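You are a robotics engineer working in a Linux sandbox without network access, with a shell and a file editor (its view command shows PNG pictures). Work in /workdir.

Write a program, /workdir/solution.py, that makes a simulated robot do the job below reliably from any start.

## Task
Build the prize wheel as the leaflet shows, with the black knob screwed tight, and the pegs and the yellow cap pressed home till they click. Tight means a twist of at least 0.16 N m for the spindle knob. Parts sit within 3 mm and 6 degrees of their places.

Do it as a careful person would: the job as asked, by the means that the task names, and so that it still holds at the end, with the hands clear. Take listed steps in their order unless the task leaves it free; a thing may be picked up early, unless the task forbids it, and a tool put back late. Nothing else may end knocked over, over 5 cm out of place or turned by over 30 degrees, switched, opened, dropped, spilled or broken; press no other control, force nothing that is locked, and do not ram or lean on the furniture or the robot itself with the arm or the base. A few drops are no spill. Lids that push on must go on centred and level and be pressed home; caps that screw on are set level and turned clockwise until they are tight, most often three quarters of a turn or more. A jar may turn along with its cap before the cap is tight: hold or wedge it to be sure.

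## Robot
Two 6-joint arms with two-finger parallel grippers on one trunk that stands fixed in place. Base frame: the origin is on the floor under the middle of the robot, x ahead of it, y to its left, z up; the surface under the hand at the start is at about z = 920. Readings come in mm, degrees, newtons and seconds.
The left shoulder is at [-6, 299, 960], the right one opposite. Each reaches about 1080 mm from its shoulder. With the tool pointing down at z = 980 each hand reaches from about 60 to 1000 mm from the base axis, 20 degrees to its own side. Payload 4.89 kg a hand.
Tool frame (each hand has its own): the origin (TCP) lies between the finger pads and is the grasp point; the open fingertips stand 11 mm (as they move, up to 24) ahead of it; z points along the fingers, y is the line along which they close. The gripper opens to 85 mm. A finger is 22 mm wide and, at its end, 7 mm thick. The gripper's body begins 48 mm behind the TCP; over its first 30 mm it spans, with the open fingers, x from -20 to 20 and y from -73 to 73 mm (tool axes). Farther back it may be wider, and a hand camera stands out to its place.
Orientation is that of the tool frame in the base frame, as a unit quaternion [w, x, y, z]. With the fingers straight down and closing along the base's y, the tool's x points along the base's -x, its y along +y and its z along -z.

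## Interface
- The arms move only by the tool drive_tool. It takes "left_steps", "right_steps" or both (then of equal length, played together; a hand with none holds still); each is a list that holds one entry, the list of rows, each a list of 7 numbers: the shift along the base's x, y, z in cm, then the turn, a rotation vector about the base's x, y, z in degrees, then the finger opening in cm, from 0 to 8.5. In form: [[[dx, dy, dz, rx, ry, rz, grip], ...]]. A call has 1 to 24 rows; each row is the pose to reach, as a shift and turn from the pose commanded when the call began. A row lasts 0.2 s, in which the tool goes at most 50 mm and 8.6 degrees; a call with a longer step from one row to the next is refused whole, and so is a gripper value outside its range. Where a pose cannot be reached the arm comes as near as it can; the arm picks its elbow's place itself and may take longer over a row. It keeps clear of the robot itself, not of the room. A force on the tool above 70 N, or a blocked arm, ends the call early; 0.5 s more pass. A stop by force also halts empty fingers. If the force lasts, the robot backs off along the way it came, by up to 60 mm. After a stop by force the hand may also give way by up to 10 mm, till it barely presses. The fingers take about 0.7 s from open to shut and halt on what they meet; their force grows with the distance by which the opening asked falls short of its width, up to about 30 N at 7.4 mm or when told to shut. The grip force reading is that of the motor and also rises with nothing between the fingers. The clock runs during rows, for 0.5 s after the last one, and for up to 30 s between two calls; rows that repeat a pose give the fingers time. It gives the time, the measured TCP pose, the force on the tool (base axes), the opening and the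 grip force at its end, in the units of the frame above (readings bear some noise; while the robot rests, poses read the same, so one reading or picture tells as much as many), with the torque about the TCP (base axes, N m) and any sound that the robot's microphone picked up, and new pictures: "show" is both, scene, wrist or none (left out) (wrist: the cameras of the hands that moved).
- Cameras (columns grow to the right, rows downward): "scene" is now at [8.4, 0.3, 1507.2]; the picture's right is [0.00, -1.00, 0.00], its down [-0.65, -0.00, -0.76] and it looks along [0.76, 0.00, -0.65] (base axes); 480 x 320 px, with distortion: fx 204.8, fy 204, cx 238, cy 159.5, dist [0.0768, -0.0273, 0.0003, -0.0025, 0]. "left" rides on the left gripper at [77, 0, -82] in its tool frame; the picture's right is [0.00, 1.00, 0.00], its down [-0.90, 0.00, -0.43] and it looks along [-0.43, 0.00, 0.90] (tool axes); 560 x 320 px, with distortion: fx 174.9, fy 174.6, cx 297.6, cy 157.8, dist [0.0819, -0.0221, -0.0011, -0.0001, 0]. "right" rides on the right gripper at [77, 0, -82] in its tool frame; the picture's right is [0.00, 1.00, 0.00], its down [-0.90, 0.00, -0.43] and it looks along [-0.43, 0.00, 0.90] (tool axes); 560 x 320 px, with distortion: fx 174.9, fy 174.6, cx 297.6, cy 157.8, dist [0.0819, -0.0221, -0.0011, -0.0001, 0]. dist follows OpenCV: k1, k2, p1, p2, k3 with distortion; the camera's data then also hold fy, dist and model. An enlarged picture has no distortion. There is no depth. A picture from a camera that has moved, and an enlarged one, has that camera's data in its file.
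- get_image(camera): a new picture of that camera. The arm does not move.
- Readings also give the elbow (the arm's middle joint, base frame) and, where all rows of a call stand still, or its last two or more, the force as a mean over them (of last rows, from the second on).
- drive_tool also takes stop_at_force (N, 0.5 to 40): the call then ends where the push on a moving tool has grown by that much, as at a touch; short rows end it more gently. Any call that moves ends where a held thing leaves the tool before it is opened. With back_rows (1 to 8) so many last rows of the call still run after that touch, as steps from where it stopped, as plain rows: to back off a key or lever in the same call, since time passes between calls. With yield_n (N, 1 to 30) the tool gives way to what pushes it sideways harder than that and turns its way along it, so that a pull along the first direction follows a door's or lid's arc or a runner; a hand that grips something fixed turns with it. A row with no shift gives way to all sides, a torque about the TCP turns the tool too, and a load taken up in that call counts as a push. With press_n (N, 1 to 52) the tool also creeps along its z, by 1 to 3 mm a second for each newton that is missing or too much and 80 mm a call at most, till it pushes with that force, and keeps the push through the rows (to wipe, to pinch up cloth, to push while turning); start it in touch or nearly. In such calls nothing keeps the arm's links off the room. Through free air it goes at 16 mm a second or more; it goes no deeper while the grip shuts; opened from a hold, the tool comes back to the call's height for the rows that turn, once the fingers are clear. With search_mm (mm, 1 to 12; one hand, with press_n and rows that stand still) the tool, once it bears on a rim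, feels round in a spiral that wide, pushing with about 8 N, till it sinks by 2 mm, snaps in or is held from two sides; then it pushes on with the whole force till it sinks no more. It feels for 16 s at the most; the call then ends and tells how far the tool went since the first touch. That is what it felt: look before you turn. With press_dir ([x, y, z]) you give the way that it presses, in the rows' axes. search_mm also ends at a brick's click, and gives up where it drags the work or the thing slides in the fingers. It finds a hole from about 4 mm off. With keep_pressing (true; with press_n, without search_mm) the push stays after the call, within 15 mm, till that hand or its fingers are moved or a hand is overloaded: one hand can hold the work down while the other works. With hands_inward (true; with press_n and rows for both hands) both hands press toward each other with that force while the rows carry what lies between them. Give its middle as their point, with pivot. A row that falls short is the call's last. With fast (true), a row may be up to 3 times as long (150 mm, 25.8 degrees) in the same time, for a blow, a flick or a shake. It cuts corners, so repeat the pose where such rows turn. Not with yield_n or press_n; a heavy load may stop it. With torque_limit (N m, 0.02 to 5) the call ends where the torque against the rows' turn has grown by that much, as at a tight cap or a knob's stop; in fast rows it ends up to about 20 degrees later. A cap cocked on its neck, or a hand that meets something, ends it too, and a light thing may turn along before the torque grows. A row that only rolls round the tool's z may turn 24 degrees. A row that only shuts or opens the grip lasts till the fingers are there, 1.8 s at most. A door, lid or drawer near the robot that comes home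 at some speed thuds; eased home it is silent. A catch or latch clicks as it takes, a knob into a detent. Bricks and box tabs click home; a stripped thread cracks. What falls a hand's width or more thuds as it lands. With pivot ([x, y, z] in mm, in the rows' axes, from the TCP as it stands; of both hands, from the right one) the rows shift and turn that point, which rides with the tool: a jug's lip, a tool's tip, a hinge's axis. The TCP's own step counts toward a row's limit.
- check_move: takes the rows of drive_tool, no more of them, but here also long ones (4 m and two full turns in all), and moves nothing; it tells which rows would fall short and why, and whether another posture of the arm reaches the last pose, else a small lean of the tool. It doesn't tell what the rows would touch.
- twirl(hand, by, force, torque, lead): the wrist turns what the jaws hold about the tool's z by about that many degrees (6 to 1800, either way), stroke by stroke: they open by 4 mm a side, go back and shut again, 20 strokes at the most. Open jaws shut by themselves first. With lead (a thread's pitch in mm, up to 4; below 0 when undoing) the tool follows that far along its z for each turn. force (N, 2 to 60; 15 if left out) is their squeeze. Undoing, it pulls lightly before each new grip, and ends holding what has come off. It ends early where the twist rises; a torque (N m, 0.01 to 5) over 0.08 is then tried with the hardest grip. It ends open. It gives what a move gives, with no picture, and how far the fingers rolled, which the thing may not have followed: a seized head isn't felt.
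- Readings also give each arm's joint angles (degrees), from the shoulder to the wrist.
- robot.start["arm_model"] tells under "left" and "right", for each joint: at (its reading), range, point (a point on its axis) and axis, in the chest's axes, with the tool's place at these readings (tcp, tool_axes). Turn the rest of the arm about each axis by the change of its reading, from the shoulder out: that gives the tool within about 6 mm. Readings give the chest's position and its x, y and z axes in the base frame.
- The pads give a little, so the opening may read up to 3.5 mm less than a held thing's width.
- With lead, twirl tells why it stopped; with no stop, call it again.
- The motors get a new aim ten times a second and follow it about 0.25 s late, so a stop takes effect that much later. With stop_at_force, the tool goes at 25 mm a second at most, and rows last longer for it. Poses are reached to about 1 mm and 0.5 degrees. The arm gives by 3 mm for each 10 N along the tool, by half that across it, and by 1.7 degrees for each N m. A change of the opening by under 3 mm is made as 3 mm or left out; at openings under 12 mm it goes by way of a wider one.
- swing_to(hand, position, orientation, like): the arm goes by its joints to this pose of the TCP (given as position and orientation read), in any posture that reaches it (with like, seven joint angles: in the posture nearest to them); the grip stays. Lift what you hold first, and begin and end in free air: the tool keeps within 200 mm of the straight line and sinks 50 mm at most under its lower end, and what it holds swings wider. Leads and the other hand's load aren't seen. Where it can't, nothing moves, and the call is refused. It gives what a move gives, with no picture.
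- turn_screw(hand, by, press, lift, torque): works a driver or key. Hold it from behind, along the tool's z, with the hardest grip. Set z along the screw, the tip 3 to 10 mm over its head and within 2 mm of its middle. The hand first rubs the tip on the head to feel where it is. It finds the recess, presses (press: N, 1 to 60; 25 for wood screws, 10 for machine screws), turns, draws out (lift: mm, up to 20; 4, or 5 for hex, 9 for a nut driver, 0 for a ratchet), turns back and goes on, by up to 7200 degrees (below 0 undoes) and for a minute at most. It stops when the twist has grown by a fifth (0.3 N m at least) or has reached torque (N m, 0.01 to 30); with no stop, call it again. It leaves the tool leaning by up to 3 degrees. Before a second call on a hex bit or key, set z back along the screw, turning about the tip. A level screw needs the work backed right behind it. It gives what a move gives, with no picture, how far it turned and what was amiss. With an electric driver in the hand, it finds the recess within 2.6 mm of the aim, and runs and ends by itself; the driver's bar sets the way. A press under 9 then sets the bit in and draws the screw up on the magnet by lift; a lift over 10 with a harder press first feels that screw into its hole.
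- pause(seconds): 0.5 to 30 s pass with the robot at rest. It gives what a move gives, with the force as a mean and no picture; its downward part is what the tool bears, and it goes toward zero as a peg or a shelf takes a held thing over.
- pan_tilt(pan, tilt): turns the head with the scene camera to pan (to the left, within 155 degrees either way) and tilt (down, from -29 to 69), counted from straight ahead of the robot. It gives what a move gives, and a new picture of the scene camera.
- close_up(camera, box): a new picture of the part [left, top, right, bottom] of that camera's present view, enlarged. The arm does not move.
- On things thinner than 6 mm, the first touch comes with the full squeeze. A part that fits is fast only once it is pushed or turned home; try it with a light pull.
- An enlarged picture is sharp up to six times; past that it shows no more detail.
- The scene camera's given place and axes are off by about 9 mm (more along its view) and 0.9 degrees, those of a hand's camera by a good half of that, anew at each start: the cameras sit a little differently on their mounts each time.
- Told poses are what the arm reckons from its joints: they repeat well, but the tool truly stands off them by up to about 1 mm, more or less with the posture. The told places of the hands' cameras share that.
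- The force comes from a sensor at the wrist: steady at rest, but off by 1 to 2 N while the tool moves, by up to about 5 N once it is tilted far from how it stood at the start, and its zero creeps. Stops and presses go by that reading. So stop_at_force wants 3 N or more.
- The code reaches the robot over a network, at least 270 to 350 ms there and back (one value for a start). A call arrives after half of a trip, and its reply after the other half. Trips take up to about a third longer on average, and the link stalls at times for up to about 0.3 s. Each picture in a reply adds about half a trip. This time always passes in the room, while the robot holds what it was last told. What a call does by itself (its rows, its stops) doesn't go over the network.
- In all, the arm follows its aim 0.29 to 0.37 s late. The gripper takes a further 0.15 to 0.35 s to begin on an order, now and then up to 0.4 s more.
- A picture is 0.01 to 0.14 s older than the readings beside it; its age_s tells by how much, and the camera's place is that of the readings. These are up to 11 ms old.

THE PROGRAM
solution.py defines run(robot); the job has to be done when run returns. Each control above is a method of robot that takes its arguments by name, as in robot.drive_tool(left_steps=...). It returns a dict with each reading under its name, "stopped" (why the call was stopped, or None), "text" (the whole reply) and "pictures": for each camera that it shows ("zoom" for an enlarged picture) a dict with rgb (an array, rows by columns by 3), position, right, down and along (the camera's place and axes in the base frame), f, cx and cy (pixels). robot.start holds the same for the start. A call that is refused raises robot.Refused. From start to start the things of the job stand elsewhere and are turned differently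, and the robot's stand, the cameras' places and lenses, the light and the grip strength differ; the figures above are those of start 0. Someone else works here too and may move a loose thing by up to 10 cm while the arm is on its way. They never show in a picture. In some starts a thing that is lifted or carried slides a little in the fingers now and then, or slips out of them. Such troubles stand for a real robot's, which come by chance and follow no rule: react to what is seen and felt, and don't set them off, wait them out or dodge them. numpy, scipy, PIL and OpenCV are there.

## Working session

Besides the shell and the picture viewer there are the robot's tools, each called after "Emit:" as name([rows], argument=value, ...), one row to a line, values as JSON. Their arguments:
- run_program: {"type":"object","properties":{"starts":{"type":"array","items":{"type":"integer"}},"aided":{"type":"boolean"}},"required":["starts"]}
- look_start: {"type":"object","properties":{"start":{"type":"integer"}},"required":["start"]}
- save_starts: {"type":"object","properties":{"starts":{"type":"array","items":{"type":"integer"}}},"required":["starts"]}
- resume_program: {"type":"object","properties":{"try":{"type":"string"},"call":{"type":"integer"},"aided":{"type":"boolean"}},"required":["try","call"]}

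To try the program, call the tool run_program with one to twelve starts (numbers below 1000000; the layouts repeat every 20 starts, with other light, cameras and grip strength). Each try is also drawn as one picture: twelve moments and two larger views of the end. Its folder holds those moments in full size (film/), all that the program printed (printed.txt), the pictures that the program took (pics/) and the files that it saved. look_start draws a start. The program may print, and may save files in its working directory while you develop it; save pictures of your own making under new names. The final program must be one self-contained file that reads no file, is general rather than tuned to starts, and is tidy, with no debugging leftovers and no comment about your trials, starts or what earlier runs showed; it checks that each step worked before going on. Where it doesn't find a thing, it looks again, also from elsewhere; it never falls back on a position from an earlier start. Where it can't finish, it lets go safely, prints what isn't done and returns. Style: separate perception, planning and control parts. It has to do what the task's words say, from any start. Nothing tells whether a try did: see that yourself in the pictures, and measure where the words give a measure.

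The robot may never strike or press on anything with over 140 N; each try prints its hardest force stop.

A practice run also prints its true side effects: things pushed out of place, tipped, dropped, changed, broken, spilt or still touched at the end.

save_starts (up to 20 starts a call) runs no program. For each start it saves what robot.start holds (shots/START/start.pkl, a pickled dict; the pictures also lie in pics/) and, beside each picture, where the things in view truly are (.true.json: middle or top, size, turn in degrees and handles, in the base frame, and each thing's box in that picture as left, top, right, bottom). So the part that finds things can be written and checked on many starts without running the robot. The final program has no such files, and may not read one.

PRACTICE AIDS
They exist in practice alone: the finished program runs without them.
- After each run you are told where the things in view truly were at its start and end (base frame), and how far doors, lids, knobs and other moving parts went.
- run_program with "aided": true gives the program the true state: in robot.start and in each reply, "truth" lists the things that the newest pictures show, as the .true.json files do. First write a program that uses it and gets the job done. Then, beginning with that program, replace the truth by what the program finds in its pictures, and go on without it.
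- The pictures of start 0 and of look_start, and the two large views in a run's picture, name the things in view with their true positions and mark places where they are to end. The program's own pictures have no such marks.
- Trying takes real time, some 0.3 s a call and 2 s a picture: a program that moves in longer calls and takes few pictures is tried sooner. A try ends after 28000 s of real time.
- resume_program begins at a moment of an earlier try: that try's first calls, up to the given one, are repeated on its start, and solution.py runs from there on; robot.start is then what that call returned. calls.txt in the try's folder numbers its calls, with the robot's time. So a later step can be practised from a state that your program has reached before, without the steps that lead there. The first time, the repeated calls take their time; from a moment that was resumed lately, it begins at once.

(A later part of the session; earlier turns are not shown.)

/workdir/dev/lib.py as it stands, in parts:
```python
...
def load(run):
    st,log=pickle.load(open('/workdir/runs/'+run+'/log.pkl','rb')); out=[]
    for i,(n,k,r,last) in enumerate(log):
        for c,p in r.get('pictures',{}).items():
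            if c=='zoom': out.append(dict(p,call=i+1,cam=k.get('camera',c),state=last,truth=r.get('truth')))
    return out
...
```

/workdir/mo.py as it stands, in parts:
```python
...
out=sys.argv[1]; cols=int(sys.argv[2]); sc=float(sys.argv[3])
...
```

```bash
cd /workdir && ls -la . src dev && wc -l src/* dev/*.py && cat src/00_head.py src/10_shapes.py src/15_kit.py
```

```text
.:
total 7976
drwxr-xr-x  8 agent agent    4096 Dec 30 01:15 .
drwxr-xr-x 22 root  root     4096 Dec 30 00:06 ..
-rw-r--r--  1 agent agent 1757877 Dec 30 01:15 a.png
-rw-r--r--  1 agent agent 1389219 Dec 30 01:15 b.png
drwxr-xr-x  2 agent agent    4096 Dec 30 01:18 dev
-rw-r--r--  1 agent agent 4938738 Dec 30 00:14 m_scene.png
-rw-r--r--  1 agent agent     524 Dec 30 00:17 mo.py
-rw-r--r--  1 agent agent     228 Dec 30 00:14 mont.py
drwxr-xr-x  2 agent agent    4096 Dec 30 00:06 pics
drwxr-xr-x 23 agent agent    4096 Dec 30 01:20 runs
drwxr-xr-x 22 agent agent    4096 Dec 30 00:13 shots
-rw-r--r--  1 agent agent   28412 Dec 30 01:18 solution.py
drwxr-xr-x  2 agent agent    4096 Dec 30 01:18 src
drwxr-xr-x  3 agent agent    4096 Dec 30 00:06 start0
-rw-r--r--  1 agent agent     812 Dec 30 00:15 tab.py

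dev:
total 72
drwxr-xr-x 2 agent agent 4096 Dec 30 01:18 .
drwxr-xr-x 8 agent agent 4096 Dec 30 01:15 ..
-rw-r--r-- 1 agent agent 1228 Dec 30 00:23 aid.py
-rw-r--r-- 1 agent agent 2809 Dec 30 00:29 base.py
-rw-r--r-- 1 agent agent 1126 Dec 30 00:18 e1.py
-rw-r--r-- 1 agent agent  895 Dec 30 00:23 e2.py
-rw-r--r-- 1 agent agent  366 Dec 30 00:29 e3.py
-rw-r--r-- 1 agent agent 1754 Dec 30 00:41 e4.py
-rw-r--r-- 1 agent agent 1802 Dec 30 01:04 e5.py
-rw-r--r-- 1 agent agent 1180 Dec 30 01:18 e6.py
-rw-r--r-- 1 agent agent 1396 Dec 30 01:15 lib.py
-rw-r--r-- 1 agent agent 1047 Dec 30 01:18 logger.py
-rw-r--r-- 1 agent agent  986 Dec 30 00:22 m1.py
-rw-r--r-- 1 agent agent  949 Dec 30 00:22 m2.py
-rw-r--r-- 1 agent agent  758 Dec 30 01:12 m3.py
-rw-r--r-- 1 agent agent  716 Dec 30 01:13 m4.py
-rw-r--r-- 1 agent agent 1323 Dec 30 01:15 t1.py
-rw-r--r-- 1 agent agent 1367 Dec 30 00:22 vis0.py

src:
total 48
drwxr-xr-x 2 agent agent 4096 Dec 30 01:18 .
drwxr-xr-x 8 agent agent 4096 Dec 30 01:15 ..
-rw-r--r-- 1 agent agent 2208 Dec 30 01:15 00_head.py
-rw-r--r-- 1 agent agent 4647 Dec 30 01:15 10_shapes.py
-rw-r--r-- 1 agent agent 2455 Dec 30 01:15 15_kit.py
-rw-r--r-- 1 agent agent 8624 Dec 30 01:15 20_fit.py
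-rw-r--r-- 1 agent agent 3499 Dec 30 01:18 50_reach.py
-rw-r--r-- 1 agent agent 4752 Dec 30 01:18 60_arm.py
   82 src/00_head.py
  107 src/10_shapes.py
   48 src/15_kit.py
  188 src/20_fit.py
   75 src/50_reach.py
  112 src/60_arm.py
   16 dev/aid.py
   48 dev/base.py
   22 dev/e1.py
   21 dev/e2.py
    9 dev/e3.py
   36 dev/e4.py
   26 dev/e5.py
   19 dev/e6.py
   25 dev/lib.py
   29 dev/logger.py
   20 dev/m1.py
   20 dev/m2.py
   13 dev/m3.py
   11 dev/m4.py
   22 dev/t1.py
   29 dev/vis0.py
  978 total
"""Builds the prize wheel in the leaflet's order.

Parts of this file: geometry, the kit's shapes, perception, planning, control, the job.
Lengths are in mm and angles in degrees, in the robot's base frame unless said otherwise.
"""
from dataclasses import dataclass, field

import cv2
import numpy as np
from scipy.optimize import least_squares
from scipy.spatial.transform import Rotation


# ======================================================================================
# Geometry
# ======================================================================================

X, Y, Z = np.eye(3)


def turn(vector):
    """Rotation matrix of a rotation vector in degrees."""
    return Rotation.from_rotvec(np.array(vector, float), degrees=True).as_matrix()


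def turn_vector(matrix):
    return Rotation.from_matrix(matrix).as_rotvec(degrees=True)


def unit(vector):
    return vector / np.linalg.norm(vector, axis=-1, keepdims=True)


def wrap(angle, period=360.0):
    return (angle + period / 2) % period - period / 2


def heading(vector):
    return np.degrees(np.arctan2(vector[1], vector[0]))


def level_distance(a, b):
    return float(np.hypot(a[0] - b[0], a[1] - b[1]))


class Pose:
    """A rigid placement: position p and rotation matrix R."""

    def __init__(self, p=(0, 0, 0), R=None):
        self.p = np.array(p, float)
        self.R = np.eye(3) if R is None else R

    @classmethod
    def upright(cls, p, yaw=0.0):
        return cls(p, turn(yaw * Z))

    def __matmul__(self, other):
        return Pose(self.place(other.p), self.R @ other.R)

    def inverse(self):
        return Pose(-self.R.T @ self.p, self.R.T)

    def place(self, points):
        return np.asarray(points, float) @ self.R.T + self.p

    def local(self, points):
        return (np.asarray(points, float) - self.p) @ self.R

    def shifted(self, by):
        return Pose(self.p + by, self.R)

    def turned(self, vector, about):
        R = turn(vector)
        return Pose(about + R @ (self.p - about), R @ self.R)

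    @property
    def yaw(self):
        return heading(self.R[:, 0])

    @property
    def lean(self):
        return float(np.degrees(np.arccos(np.clip(self.R[2, 2], -1, 1))))


# ======================================================================================
# Shapes
# ======================================================================================

def circle(centre, radius, spacing):
    """Points and tangents of a level circle."""
    angles = np.linspace(0, 2 * np.pi, int(np.clip(2 * np.pi * radius / spacing, 16, 90)),
                         endpoint=False)
    radial = np.stack([np.cos(angles), np.sin(angles), 0 * angles], 1)
    return centre + radius * radial, np.cross(Z, radial)


def segment(a, b, spacing):
    """Points and tangents of a straight edge, short of its ends."""
    count = int(np.clip(np.linalg.norm(b - a) / spacing, 2, 30))
    steps = (np.arange(count)[:, None] + 1) / (count + 1)
    return a + steps * (b - a), np.tile(unit(b - a), (count, 1))


def rectangle(half_x, half_y, x=0.0, y=0.0):
    return [(x - half_x, y - half_y), (x + half_x, y - half_y),
            (x + half_x, y + half_y), (x - half_x, y + half_y)]


class Round:
    """A solid of revolution about z. Profile: (radius, height, shows as an edge)."""

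    def __init__(self, profile):
        self.radii, self.heights, self.sharp = np.array(profile, float).T

    def distance(self, points):
        height = points[..., 2]
        radial = np.hypot(points[..., 0], points[..., 1])
        radial = radial - np.interp(height, self.heights, self.radii)
        return combine(radial, np.maximum(self.heights[0] - height, height - self.heights[-1]))

    def edges(self, eye, spacing):
        rings = zip(self.radii, self.heights, self.sharp)
        found = [circle(height * Z, radius, spacing) for radius, height, sharp in rings if sharp]
        away, bearing = np.hypot(eye[0], eye[1]), np.arctan2(eye[1], eye[0])
        for r0, r1, z0, z1 in zip(self.radii, self.radii[1:], self.heights, self.heights[1:]):
            cosine = (r0 + (r1 - r0) / (z1 - z0) * (eye[2] - z0)) / max(away, 1e-6)
            if abs(cosine) < 0.95 and z1 - z0 > 2.5:
                for angle in bearing + np.arccos(cosine) * np.array([1, -1]):
                    out = np.array([np.cos(angle), np.sin(angle), 0])
                    found.append(segment(r0 * out + z0 * Z, r1 * out + z1 * Z, spacing))
        return found


class Block:
    """A prism along z over a convex, anticlockwise outline."""

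    def __init__(self, outline, low, high, foot=True):
        self.corners = np.array([(x, y, 0) for x, y in outline], float)
        self.low, self.high, self.foot = low, high, foot
        self.normals = np.cross(unit(np.roll(self.corners, -1, 0) - self.corners), Z)
        self.offsets = (self.normals * self.corners).sum(1)

    def distance(self, points):
        height = points[..., 2]
        return combine((points @ self.normals.T - self.offsets).max(-1),
                       np.maximum(self.low - height, height - self.high))

    def edges(self, eye, spacing):
        found = []
        for a, b in zip(self.corners, np.roll(self.corners, -1, 0)):
            found.append(segment(a + self.high * Z, b + self.high * Z, spacing))
            found.append(segment(a + self.low * Z, a + self.high * Z, spacing))
            if self.foot:
                found.append(segment(a + self.low * Z, b + self.low * Z, spacing))
        return found


def combine(sideways, upward):
    """Signed distance of a prism from those of its wall and of its faces."""
    outside = np.hypot(np.maximum(sideways, 0), np.maximum(upward, 0))
    return outside + np.minimum(np.maximum(sideways, upward), 0)


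@dataclass
class Shape:
    """Solids, with rings (centre, radius) and lines (from, to) that show on their faces."""
    solids: list
    rings: list = field(default_factory=list)
    lines: list = field(default_factory=list)
    spacing: float = 1.5

    def __add__(self, other):
        return Shape(self.solids + other.solids, self.rings + other.rings,
                     self.lines + other.lines, self.spacing)

    def distance(self, points):
        return np.min([solid.distance(points) for solid in self.solids], 0)

    def edges(self, eye):
        found = [edge for solid in self.solids for edge in solid.edges(eye, self.spacing)]
        found += [circle(np.array(c, float), r, self.spacing) for c, r in self.rings]
        found += [segment(np.array(a, float), np.array(b, float), self.spacing)
                  for a, b in self.lines]
        return np.vstack([p for p, _ in found]), np.vstack([t for _, t in found])


def square_mouth(half, height, x=0.0):
    corners = [(*corner, height) for corner in rectangle(half, half, x)]
    return list(zip(corners, corners[1:] + corners[:1]))


PEG_CIRCLE = 68.0
PEG_HOLES = [turn((30 + 60 * k) * Z) @ (PEG_CIRCLE * X) + 10 * Z for k in range(6)]
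SOCKET_X = 102.0

PLINTH = Shape([Block(rectangle(88.8, 59.8, 29), 0, 11.8, foot=False),
                Round([(5, 12, 1), (5, 69, 1)]), Round([(4, 69, 0), (4, 80, 0), (3, 81, 1)]),
                Block(rectangle(11.2, 11.2, SOCKET_X), 12, 34)],
               lines=square_mouth(6.3, 33.5, SOCKET_X), spacing=3)
BEARING = Shape([Round([(15, 0.4, 1), (15, 19.6, 1)])], rings=[(20 * Z, 5.6)])
WHEEL = Shape([Round([(80, 0, 0), (80, 9.7, 0)]), Round([(19, 10, 1), (19, 27.7, 1)])],
              rings=[(28 * Z, 5.6), (10 * Z, 77)] + [(hole, 4.0) for hole in PEG_HOLES], spacing=3)
PLATE = Shape([Round([(22, 0.4, 1), (22, 7.6, 1)])], rings=[(8 * Z, 5.6)])
KNOB = Shape([Round([(16, 0, 1), (16, 18, 1), (13, 21, 0), (5, 23, 0)])])
PEG = Shape([Round([(3.5, 0, 1), (3.5, 9, 0)]), Round([(6.5, 9, 1), (6.5, 30, 1), (4.5, 32, 1)])],
            spacing=1)
POST = Shape([Block(rectangle(6, 6), 0, 60), Block(rectangle(4, 4), 60, 69),
              Round([(3.5, 69, 0), (3.5, 78.5, 1), (2.2, 80, 1)])], spacing=1)
ARROW = Shape([Block([(-50, 0), (-28, -12), (12, -12), (12, 12), (-28, 12)], 0, 10)],
              lines=square_mouth(4.5, 10))
CAP = Shape([Round([(9, 0, 1), (9, 14, 1), (5, 17, 0)])], spacing=1)
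CUP = Shape([Round([(10, 0, 1), (10, 9, 1)])])
POST_BLOCK = Shape([Block(rectangle(11, 11), 0, 18)])


def fingertip(opening):
    """How far the fingertips stand ahead of the TCP."""
    return 24.0 - 0.93 * (57.15 - np.sqrt(57.15 ** 2 - (opening / 2 - 5) ** 2))


def gripper_boxes(opening):
    """The gripper as boxes (x range, y range, z range) in the tool frame."""
    tip, gap = fingertip(opening), opening / 2
    finger = [((-11, 11), (gap, gap + 7), (tip - 38, tip)),
              ((-8, 8), (gap + 7, gap + 14), (tip - 38, tip - 7)),
              ((-19, 19), (gap, gap + 34), (tip - 62, tip - 39)),
              ((-19, 19), (gap, 73), (-95, tip - 62))]
    mirrored = [(x, (-y[1], -y[0]), z) for x, y, z in finger]
    body = [((-20, 20), (-30, 30), (-95, -48)), ((-54, -30), (-20, 20), (-120, -76)),
            ((62, 100), (-22, 22), (-112, -76))]
    return finger + mirrored + body


def gripper_shape(opening):
    """The fingers, as they hide things from their own camera."""
    return Shape([Block([(x[0], y[0]), (x[1], y[0]), (x[1], y[1]), (x[0], y[1])], *z)
                  for x, y, z in gripper_boxes(opening)[:8]])
```

```bash
cd /workdir && cat src/20_fit.py src/50_reach.py src/60_arm.py
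```

```text
# ======================================================================================
# Perception
# ======================================================================================

class View:
    """An enlarged (so undistorted) picture with its camera, corrected for the camera's mount."""

    def __init__(self, picture, mount=None, hand=None):
        axes = np.array([picture["right"], picture["down"], picture["along"]], float).T
        self.told = Pose(picture["position"], Rotation.from_matrix(axes).as_matrix())
        self.camera = self.told if mount is None else self.told @ mount
        self.focal = float(picture["f"])
        self.centre = np.array([picture["cx"], picture["cy"]], float)
        self.rgb = np.asarray(picture["rgb"])
        self.lab = cv2.cvtColor(self.rgb.astype(np.float32) / 255, cv2.COLOR_RGB2LAB)
        self.size = np.array(self.rgb.shape[1::-1])
        self.hand = [] if hand is None else [hand]

    def project(self, points, camera=None):
        seen = (camera or self.camera).local(points)
        return self.centre + self.focal * seen[..., :2] / np.maximum(seen[..., 2:], 1.0)

    def on_level(self, pixels, height):
        """Where the pixels' rays meet a level plane."""
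        flat = (np.asarray(pixels, float) - self.centre) / self.focal
        rays = np.concatenate([flat, np.ones_like(flat[..., :1])], -1) @ self.camera.R.T
        return self.camera.p + rays * (height - self.camera.p[2]) / np.minimum(rays[..., 2:], -1e-3)

    def scale(self, point):
        """Pixels per mm at a point."""
        return self.focal / max(self.camera.local(point)[2], 1.0)

    def contains(self, pixels, margin=3):
        return ((pixels > margin) & (pixels < self.size - 1 - margin)).all(-1)


def sample(image, pixels):
    pixels = pixels.astype(np.float32)
    return cv2.remap(image, pixels[..., 0], pixels[..., 1], cv2.INTER_LINEAR,
                     borderMode=cv2.BORDER_REPLICATE)


def unhidden(view, points, bodies):
    """Which points the camera sees past the bodies, given as (shape, pose)."""
    steps = np.r_[0.4, 0.8, 1.5, 2.5, 4, 6, np.arange(9, 100, 5.0)]
    rays = points[:, None] + steps[:, None] * unit(view.camera.p - points)[:, None]
    clear = view.contains(view.project(points))
    for shape, pose in bodies:
        clear &= shape.distance(pose.local(rays)).min(1) > -0.08
    return clear


def outline(view, shape, pose, blockers=()):
    """The visible edge points of a shape (in its own frame), their pixels and image normals."""
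    points, tangents = shape.edges(pose.local(view.camera.p))
    keep = unhidden(view, pose.place(points), [(shape, pose), *blockers, *view.hand])
    points, tangents = points[keep], tangents[keep]
    pixels = view.project(pose.place(points))
    along = view.project(pose.place(points + 0.1 * tangents)) - pixels + 1e-9
    return points, pixels, unit(along) @ np.array([[0, 1], [-1, 0]])


def sweep(view, shape, pose, shifts, step, blockers=()):
    """How well the outline lies on the picture's edges, for each shift of the pose."""
    points, _, normals = outline(view, shape, pose, blockers)
    if len(points) < 12:
        return np.zeros(len(shifts))
    thin = slice(None, None, 1 + len(points) // 150)
    points, normals = pose.place(points[thin]), normals[thin].astype(np.float32)
    blur = max(0.7, 0.5 * step * view.scale(pose.p))
    smooth = cv2.GaussianBlur(view.lab, (0, 0), blur)
    pixels = view.project(points + shifts[:, None])
    slope = (sample(smooth, pixels + blur * normals) - sample(smooth, pixels - blur * normals))
    along = normals[:, ::-1] * np.float32([1, -1])
    twist = (sample(smooth, pixels + blur * along) - sample(smooth, pixels - blur * along))
    strength = np.maximum(np.linalg.norm(slope, axis=-1) - np.linalg.norm(twist, axis=-1), 0)
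    return (view.contains(pixels) * strength / (strength + 4)).mean(1)


def grid(reach, step, a=X, b=Y):
    """Shifts in the plane of a and b, out to a reach."""
    ticks = np.arange(-np.floor(reach / step), np.floor(reach / step) + 1) * step
    u, v = (axis.ravel() for axis in np.meshgrid(ticks, ticks))
    inside = np.hypot(u, v) <= reach + 1e-6
    return u[inside, None] * a + v[inside, None] * b


def best_start(view, shape, poses, shifts, step, blockers=()):
    """Of all poses under all shifts, the one whose outline fits best, with its score."""
    best = (-1.0, poses[0])
    for pose in poses:
        scores = sweep(view, shape, pose, shifts, step, blockers)
        if scores.max() > best[0]:
            best = (scores.max(), pose.shifted(shifts[scores.argmax()]))
    return best[1], best[0]


def nearest_edges(view, pixels, normals, reach):
    """Offset along each normal to the likeliest edge within reach (px), and its contrast."""
    ticks = np.arange(-np.ceil(reach) - 2, np.ceil(reach) + 2.1, 0.5)
    smooth = cv2.GaussianBlur(view.lab, (0, 0), 1.0)
    profiles = sample(smooth, pixels[:, None] + ticks[:, None] * normals[:, None])
    slope = np.linalg.norm(profiles[:, 4:] - profiles[:, :-4], axis=-1)
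    before, middle, after = slope[:, :-2], slope[:, 1:-1], slope[:, 2:]
    offsets = ticks[3:-3] + 0.25 * (after - before) / np.maximum(2 * middle - before - after, 1e-6)
    peak = (middle >= before) & (middle > after) & (middle > 1.2)
    merit = peak * middle / (middle + 8) * np.exp(-(ticks[3:-3] / reach) ** 2)
    rows, best = np.arange(len(pixels)), merit.argmax(1)
    found = merit[rows, best] > 0
    return np.where(found, offsets[rows, best], reach), found * middle[rows, best]


@dataclass
class Match:
    """A fitted pose; support is the share of the outline that lies on edges of the picture."""
    pose: Pose
    support: float = 0.0
    points: np.ndarray = None
    targets: np.ndarray = None
    normals: np.ndarray = None
    weights: np.ndarray = None

    def misfit(self, view, pose, camera=None):
        pixels = view.project(pose.place(self.points), camera)
        return ((pixels - self.targets) * self.normals).sum(1) * self.weights


ON_LEVEL = (9, 9, 0, 0, 0, 0)
TURNING = (9, 9, 0, 0, 0, 9)
FREE = (9, 9, 9, 5, 5, 9)


def refine(view, shape, start, freedom, blockers=(), frame=None, reach=1.6):
    """Pulls a pose onto the picture's edges.

    freedom: how far it may shift along and turn about each axis of the frame (0: not at all).
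    """
    frame = frame or Pose(start.p)
    freedom = np.array(freedom, float)
    loose = freedom > 0

    def moved(values):
        change = np.zeros(6)
        change[loose] = values * freedom[loose]
        return start.turned(frame.R @ change[3:], frame.p).shifted(frame.R @ change[:3])

    values, scale = np.zeros(loose.sum()), view.scale(start.p)
    fine = max(0.25, 0.8 / scale)
    for width in (reach, reach * 0.6, 2.4 * fine, 2 * fine, 2 * fine):
        points, pixels, normals = outline(view, shape, moved(values), blockers)
        if len(points) < 12:
            return Match(start)
        offsets, contrast = nearest_edges(view, pixels, normals, max(width * scale, 1.5))
        weights = np.sqrt(contrast / (contrast + 6)) / (0.5 * width * scale)
        match = Match(start, 0.0, points, pixels + offsets[:, None] * normals, normals, weights)
        values = least_squares(lambda v: np.r_[match.misfit(view, moved(v)), v], values,
                               loss="cauchy", max_nfev=8, diff_step=1e-3).x
    match.pose = moved(values)
    close = np.abs(match.misfit(view, match.pose)) < 1.6 * fine * scale * match.weights
    match.support = float((close * np.minimum(contrast / 3, 1)).mean())
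    return match


def calibrate(views, matches, guess):
    """The camera's true place on its mount, and the pose of the level thing that all views show.

    Returns also the largest disagreement (mm) left between the views.
    """
    def unpack(values):
        mount = Pose(values[:3], turn(values[3:6]))
        return mount, guess.turned(values[9:12], guess.p).shifted(values[6:9])

    marks = 60 * np.array([X, Y, -X, -Y])
    seen = [view.camera.inverse() @ match.pose for view, match in zip(views, matches)]

    def disagreement(values):
        mount, pose = unpack(values)
        return np.array([(view.told @ mount @ local).place(marks) - pose.place(marks)
                         for view, local in zip(views, seen)])

    def misfit(values):
        priors = np.r_[values[:3] / 5, values[3:6] / 0.6, unpack(values)[1].R[:2, 2] / 0.004]
        return np.r_[disagreement(values).ravel() / 0.5, priors]

    values = least_squares(misfit, np.zeros(12)).x
    return *unpack(values), float(np.linalg.norm(disagreement(values).mean(1), axis=1).max())


# ======================================================================================
# Planning
# ======================================================================================

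DOWN = np.diag([-1.0, 1.0, -1.0])


def hand_rotation(yaw=0.0, tilt=0.0):
    """Fingers down and turned by yaw; a positive tilt swings them away from the camera's side."""
    return turn(yaw * Z) @ turn(-tilt * Y) @ DOWN


def swing_and_yaw(R):
    """Splits a hand's rotation into a yaw and the swing that then takes its fingers off plumb."""
    axis = np.cross(-Z, R[:, 2])
    angle = np.degrees(np.arctan2(np.linalg.norm(axis), -R[2, 2]))
    swing = angle * axis / max(np.linalg.norm(axis), 1e-9)
    return swing, heading((turn(-swing) @ R @ DOWN)[:, 0])


class Reach:
    """What one arm can reach, from the link lengths in the robot's arm model."""

    def __init__(self, model, chest):
        points, axes = np.array(model["point"]), np.array(model["axis"])
        across = unit(axes[1])
        self.base = points[0] + chest
        self.length = sum(np.linalg.norm(np.cross(points[b] - points[a], across))
                          for a, b in ((1, 3), (3, 4)))
        self.offset = (points[5] - points[0]) @ across
        self.wrist = abs((points[6] - points[5]) @ axes[5])
        self.tool = abs((points[5] - np.array(model["tcp"])) @ axes[6])
        self.roll_limit = model["range"][6][1] - 6.0

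    def heading(self, pose):
        """The direction of the plane in which the arm bends."""
        centre = pose.p - self.tool * pose.R[:, 2] - self.base
        sine = np.clip(self.offset / np.hypot(centre[0], centre[1]), -1, 1)
        return heading(centre) - np.degrees(np.arcsin(sine))

    def posture(self, pose):
        """How far the arm is short of stretched out (mm), and the roll of its last joint."""
        angle, fingers = np.radians(self.heading(pose)), pose.R[:, 2]
        across = np.array([-np.sin(angle), np.cos(angle), 0])
        forward = unit(np.cross(fingers, across))
        wrist = pose.p - self.tool * fingers - self.wrist * forward - self.base
        roll = heading([-pose.R[:, 0] @ forward, -pose.R[:, 0] @ np.cross(forward, fingers)])
        return self.length - np.linalg.norm(np.cross(wrist, across)), roll

    def allows(self, pose, slack=12.0):
        spare, roll = self.posture(pose)
        return spare >= slack and abs(roll) <= self.roll_limit

    def drawn_in(self, pose):
        """The pose, drawn towards the shoulder until it is in reach."""
        inward = unit((self.base - pose.p) * [1, 1, 0])
        for _ in range(100):
            if self.posture(pose)[0] >= 10:
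                break
            pose = pose.shifted(4 * inward)
        return pose

    def between(self, a, b, step):
        """Poses from a (left out) to b, a row apart, that keep the last joint within its range."""
        (swing_a, yaw_a), (swing_b, yaw_b) = swing_and_yaw(a.R), swing_and_yaw(b.R)
        yaw_a, yaw_b = (self.heading(pose) + wrap(yaw - self.heading(pose))
                        for pose, yaw in ((a, yaw_a), (b, yaw_b)))
        distance, swing = np.linalg.norm(b.p - a.p), np.linalg.norm(swing_b - swing_a)
        angle = np.hypot(swing, yaw_b - yaw_a)
        count = int(np.ceil(max(distance / step, angle / 7.8, 1)))
        return [Pose(a.p + s * (b.p - a.p), turn(swing_a + s * (swing_b - swing_a))
                     @ hand_rotation(yaw_a + s * (yaw_b - yaw_a)))
                for s in np.arange(1, count + 1) / count]


# ======================================================================================
# Control
# ======================================================================================

GIVE = 0.3          # mm per N by which the arm gives along the tool
MOST_ROWS = 24


def pose_of(reply, side):
    w, x, y, z = reply[side + "_orientation"]
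    return Pose(reply[side + "_position"], Rotation.from_quat([x, y, z, w]).as_matrix())


def enlarge(robot, name, lens, camera, points, margin):
    """An enlarged picture round the points; lens is any plain picture of that camera."""
    size = np.array(lens["rgb"].shape[1::-1])
    low, high = np.zeros(2), size
    if points is not None:
        seen = camera.local(points)
        depth = np.maximum(seen[:, 2:], 30.0)
        flat = seen[:, :2] / depth
        squared = np.minimum((flat ** 2).sum(1, keepdims=True), 2.0)
        k1, k2 = lens.get("dist", (0, 0))[:2]
        pixels = [lens["cx"], lens["cy"]] + lens["f"] * flat * (1 + k1 * squared + k2 * squared ** 2)
        spare = margin * lens["f"] / depth
        low, high = (pixels - spare).min(0), (pixels + spare).max(0)
    half = size / 2 * np.clip(((high - low) / size).max(), 1 / 6, 1)
    middle = np.clip((low + high) / 2, half, size - half)
    box = [int(round(value)) for value in (*(middle - half), *(middle + half))]
    return robot.close_up(camera=name, box=box)["pictures"]["zoom"]


class Arm:
    """One arm with its gripper and camera."""

    def __init__(self, robot, side):
        self.robot, self.side = robot, side
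        start = robot.start
        self.reach = Reach(start["arm_model"][side], np.array(start["chest position"]))
        self.reply = start
        self.aim = self.pose
        self.opening = min(self.width, 85.0)
        self.lens = start["pictures"][side]
        self.told_camera = self.pose.inverse() @ View(self.lens).told
        self.mount = None
        self.clicked = False

    @property
    def pose(self):
        return pose_of(self.reply, self.side)

    @property
    def width(self):
        return float(self.reply[self.side + "_grip_width"])

    @property
    def force(self):
        return np.array(self.reply[self.side + "_contact_force"], float)

    @property
    def moment(self):
        return np.array(self.reply[self.side + "_moment"], float)

    @property
    def camera(self):
        """The camera's pose in the tool frame."""
        return self.told_camera @ (self.mount or Pose())

    def drive(self, steps, **options):
        """Plays (pose, opening) steps; returns why they were stopped, or None."""
        for first in range(0, len(steps), MOST_ROWS):
            part = steps[first:first + MOST_ROWS]
            rows = [[float(value) for value in (*(pose.p - self.aim.p) / 10,
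                                                *turn_vector(pose.R @ self.aim.R.T), opening / 10)]
                    for pose, opening in part]
            self.reply = self.robot.drive_tool(**{self.side + "_steps": [rows]}, **options)
            self.aim, self.opening = part[-1]
            self.clicked |= any(word in str(self.reply.get("heard", "")) for word in ("snap", "click"))
            error = self.pose.p - self.aim.p
            if self.reply["stopped"] or "press_n" in options or np.linalg.norm(error) > 2.5:
                self.aim = self.pose
            else:
                drift = turn_vector(self.pose.R @ self.aim.R.T)
                self.aim = Pose(self.aim.p + 0.3 * error, turn(0.3 * drift) @ self.aim.R)
            if self.reply["stopped"]:
                return self.reply["stopped"]
        return None

    def move(self, *waypoints, opening=None, step=45.0, **options):
        """Goes through the waypoints, at most step mm a row."""
        opening = self.opening if opening is None else opening
        poses = []
        for a, b in zip((self.aim, *waypoints), waypoints):
            poses += self.reach.between(a, b, step)
        return self.drive([(pose, opening) for pose in poses], **options)

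    def set_opening(self, opening):
        self.drive([(self.aim, opening)])

    def press(self, force, **options):
        """Pushes straight down with that force."""
        rows = 2 if "search_mm" in options else 4
        return self.drive([(self.aim, self.opening)] * rows, press_n=float(force),
                          press_dir=[0, 0, -1], **options)

    def look(self, points=None, margin=10.0):
        """A view of the hand's camera, enlarged round the points."""
        picture = enlarge(self.robot, self.side, self.lens, self.pose @ self.camera,
                          None if points is None else np.atleast_2d(points), margin)
        return View(picture, self.mount, (gripper_shape(self.width), self.pose))
```

```bash
cd /workdir && cat dev/lib.py dev/logger.py dev/e6.py dev/t1.py mo.py; ls runs runs/010_start0 runs/010_start0/pics
```

```text
import glob,pickle,sys
exec(''.join(open(f).read() for f in sorted(glob.glob('/workdir/src/[0-4]*.py'))))
def q2R(q): return Rotation.from_quat([q[1],q[2],q[3],q[0]]).as_matrix()
def load(run):
    st,log=pickle.load(open('/workdir/runs/'+run+'/log.pkl','rb')); out=[]
    for i,(n,k,r,last) in enumerate(log):
        for c,p in r.get('pictures',{}).items():
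            if c=='zoom': out.append(dict(p,call=i+1,cam=k.get('camera',c),state=last,truth=r.get('truth')))
    return out
def mk(p,mount=None):
    h=p['cam']; s=p['state']
    tool=Pose(s[h+'_position'],q2R(s[h+'_orientation']))
    v=View(p,mount,(gripper_shape(s[h+'_grip_width']),tool)); v.tool=tool; return v
def overlay(v,items,size=460,half=None,gamma=.75):
    px=np.vstack([outline(v,s,p)[1] for s,p in items[:1]])
    c=(px.min(0)+px.max(0))/2; half=half or (px.max(0)-px.min(0)).max()*.56+4; k=size/(2*half)
    M=np.array([[k,0,size/2-k*c[0]],[0,k,size/2-k*c[1]]])
    im=cv2.warpAffine((255*(v.rgb/255.)**gamma).astype(np.uint8),M,(size,size),flags=cv2.INTER_CUBIC)
    for s,p in items:
        for u in outline(v,s,p)[1]:
            q=M@[*u,1]; cv2.circle(im,(int(q[0]*8),int(q[1]*8)),9,(0,255,255),-1,cv2.LINE_AA,3)
    return im
def sheet(ims,cols=4,name='/workdir/a.png'):
    ims=ims+[0*ims[0]]*(-len(ims)%cols)
    cv2.imwrite(name,np.vstack([np.hstack(ims[i:i+cols]) for i in range(0,len(ims),cols)])[...,::-1])


# ---- development logger (not part of the final program)
import pickle as _pickle, traceback as _tb, time as _time
class _Logged:
    def __init__(s,robot):
        s._r=robot; s.start=robot.start; s.Refused=robot.Refused; s.log=[]; s.last=robot.start; s.notes=[]
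    def __getattr__(s,name):
        def call(**k):
            r=getattr(s._r,name)(**k)
            if 'left_position' in r: s.last=r
            s.log.append((name,k,{a:b for a,b in r.items()},{a:b for a,b in s.last.items() if a not in('pictures','text','truth')}))
            return r
        return call
    def save(s):
        import cv2
        out=[]
        for n,k,r,last in s.log:
            r=dict(r)
            r['pictures']={c:{a:b for a,b in p.items() if a!='rgb'} for c,p in r.get('pictures',{}).items()}
            out.append((n,k,r,last))
        _pickle.dump((s.start,out,s.notes),open('log2.pkl','wb'))
_run=run
def run(robot):
    global LOG
    LOG=_Logged(robot)
    try: _run(LOG)
    except Exception: print(_tb.format_exc())
    finally: LOG.save()
def run(robot):
    W=np.array([t['centre'] for t in robot.start['truth'] if t['name']=='painted wheel'][0],float); W[2]=940
    L,R=Arm(robot,'left'),Arm(robot,'right')
    L.move(Pose([380,450,1200],hand_rotation())); R.move(Pose([380,-450,1200],hand_rotation()))
    r=robot.pan_tilt(pan=0,tilt=38); lens=r['pictures']['scene']
    enlarge(robot,'scene',lens,View(lens).told,None,0)
    def calib(A,W,h):
        for yaw,tilt,side in [(0,0,0),(-70,0,60),(0,25,0),(70,0,-60)] :
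            Rm=hand_rotation(yaw,tilt); ray=Rm@unit(np.array([-.3,side/200,.95]))
            cam=W+[0,0,10]-ray*h
            if tilt: cam=W+[0,0,10]-(Rm@unit(np.array([-.05,0,1])))*(h+20)
            P=Pose(cam-Rm@A.camera.p,Rm); print(A.side,P.p.round(),A.reach.posture(P))
            A.move(P); A.look(W+80*np.array([X,Y,-X,-Y])+10*Z,15)
    calib(L,W,215)
    S=W+[-15,-205,0]
    for A,c in((L,S+[60,190,0]),(L,S+[60,0,0]),(R,S+[60,-190,0])):
        if A is R: L.move(Pose([380,450,1200],hand_rotation()))
        P=A.reach.drawn_in(Pose(c+[0,0,190],hand_rotation())); print(P.p); A.move(P,opening=85); A.look(c+np.array([[150,150,0],[-150,150,0],[150,-150,0],[-150,-150,0]]),0)
    R.look()
from lib import *
import time
A=load('005_start3'); B=load('006_start3'); C=load('008_start3')
print([(i,p['cam'],p['call']) for i,p in enumerate(B)],[(i,p['cam'],p['call']) for i,p in enumerate(C)])
ims=[]
def go(p,shape,pos,mount=None,fr=FREE,reach=8,show=True):
    v=mk(p,mount); t=time.time()
    st,sc=best_start(v,shape,[Pose(pos)],grid(reach,.8),.8)
    m=refine(v,shape,st,fr); print((m.pose.p-pos).round(2),turn_vector(m.pose.R).round(2),round(sc,2),round(m.support,2),round(time.time()-t,2))
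    if show: ims.append(overlay(v,[(shape,m.pose)]))
    return v,m
mL=Pose([-1.19,-2.47,-6.94],turn([-.03,-.28,.14]))
for i in (0,1): go(A[i],WHEEL,[608,307,940],mL)
go(A[2],BEARING,[778,272,940],mL,ON_LEVEL); go(A[4],PLATE,[778,352,948],mL,ON_LEVEL)
go(A[6],PLINTH,[593,102,940],mL,TURNING);go(A[7],PLINTH,[593,102,940],mL,TURNING);go(A[8],PLINTH,[593,102,940],mL,TURNING)
v,m=go(C[0],WHEEL,[593,102,972])
mR=v.told.inverse()@Pose([593,102,972])@m.pose.inverse()@v.told; print(mR.p,turn_vector(mR.R))
sheet(ims)
ims=[]
for i,s,p in [(10,PEG+CUP,[543,-108,940]),(14,CAP,[673,-143,940]),(16,ARROW,[773,-138,948]),(17,ARROW,[773,-138,948]),(18,POST+POST_BLOCK,[758,-58,940]),(19,POST+POST_BLOCK,[758,-58,940]),(18,KNOB,[745,-89,940]),(19,KNOB,[745,-89,940])]:
    go(A[i],s,p,mR,ON_LEVEL,3)
sheet(ims,4,'/workdir/b.png')
import sys,cv2,numpy as np
# usage: mo.py out cols scale files...
out=sys.argv[1]; cols=int(sys.argv[2]); sc=float(sys.argv[3])
ims=[cv2.imread(f) for f in sys.argv[4:]]
ims=[cv2.resize(i,None,fx=sc,fy=sc,interpolation=cv2.INTER_CUBIC if sc>1 else cv2.INTER_AREA) for i in ims]
h=max(i.shape[0] for i in ims); w=max(i.shape[1] for i in ims)
rows=(len(ims)+cols-1)//cols
M=np.zeros((rows*h,cols*w,3),np.uint8)
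for k,i in enumerate(ims):
    M[k//cols*h:k//cols*h+i.shape[0],k%cols*w:k%cols*w+i.shape[1]]=i
cv2.imwrite(out,M)
runs:
002_start1
003_start3
004_start3
005_start3
006_start3
007_start3
008_start3
009_start15
009_start6
010_start0
010_start1
010_start10
010_start11
010_start12
010_start14
010_start16
010_start19
010_start2
010_start4
010_start5
010_start8

runs/010_start0:
calls.txt
film
film.png
log2.pkl
pics
printed.txt
solution.py

runs/010_start0/pics:
000_left.json
000_left.png
000_right.json
000_right.png
000_scene.json
000_scene.png
003_scene.json
003_scene.png
004_zoom.json
004_zoom.png
006_zoom.json
006_zoom.png
009_zoom.json
009_zoom.png
011_zoom.json
011_zoom.png
014_zoom.json
014_zoom.png
016_zoom.json
016_zoom.png
019_zoom.json
019_zoom.png
023_zoom.json
023_zoom.png
024_zoom.json
024_zoom.png
```

```bash
cd /workdir && cat runs/010_start0/calls.txt | head -40; cat runs/010_start0/printed.txt; cat >> dev/lib.py <<'EOF'
def load2(run):
    """zoom pictures of a run (log2.pkl + pics)"""
    st,log,notes=pickle.load(open('/workdir/runs/'+run+'/log2.pkl','rb')); out=[]
    for i,(n,k,r,last) in enumerate(log):
        for c,p in r.get('pictures',{}).items():
            if c=='zoom':
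                f='/workdir/runs/%s/pics/%03d_zoom.png'%(run,i+1)
                out.append(dict(p,rgb=cv2.imread(f)[...,::-1].copy(),call=i+1,cam=k.get('camera',c),state=last,truth=r.get('truth'),file=f))
    return st,out,log,notes
EOF
cat > /tmp/a.py <<'EOF'
import sys; sys.path.insert(0,'/workdir/dev')
from lib import *
st,P,log,_=load2('010_start0')
for p in P: print(p['call'],p['cam'],p['rgb'].shape,p['f'])
print(P[7]['truth'])
print(log[0][2].keys())
EOF
python /tmp/a.py; python mo.py a.png 3 0.66 runs/010_start0/pics/*_zoom.png
```

```text
1 2.8 s drive_tool
2 4.5 s drive_tool
3 6.0 s pan_tilt
4 6.7 s close_up
5 10.2 s drive_tool
6 10.6 s close_up
7 13.7 s drive_tool
8 14.1 s close_up
9 17.3 s drive_tool
10 17.7 s close_up
11 21.0 s drive_tool
12 21.4 s close_up
13 24.4 s drive_tool
14 24.9 s close_up
15 28.0 s drive_tool
16 28.4 s close_up
17 32.5 s drive_tool
18 36.2 s drive_tool
19 36.6 s close_up
20 37.2 s close_up
left [ 670.  156. 1075.] (np.float64(160.46820439023975), np.float64(11.756799546373072))
left [ 604.  122. 1066.] (np.float64(202.92921322393386), np.float64(-53.728650989562965))
left [ 652.  156. 1118.] (np.float64(256.77446447365435), np.float64(13.084973689423824))
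left [ 606.  192. 1066.] (np.float64(227.1803274877259), np.float64(79.59379265259508))
[ 703.  142. 1130.]
[ 703.  -48. 1130.]
[ 703. -238. 1130.][ WARN:0@0.581] global loadsave.cpp:275 findDecoder imread_('/workdir/runs/010_start0/pics/008_zoom.png'): can't open/read file: check file path/integrity
Traceback (most recent call last):
  File "/tmp/a.py", line 3, in <module>
    st,P,log,_=load2('010_start0')
               ~~~~~^^^^^^^^^^^^^^
  File "/workdir/dev/lib.py", line 33, in load2
    out.append(dict(p,rgb=cv2.imread(f)[...,::-1].copy(),call=i+1,cam=k.get('camera',c),state=last,truth=r.get('truth'),file=f))
                          ~~~~~~~~~~~~~^^^^^^^^^^
TypeError: 'NoneType' object is not subscriptable
```

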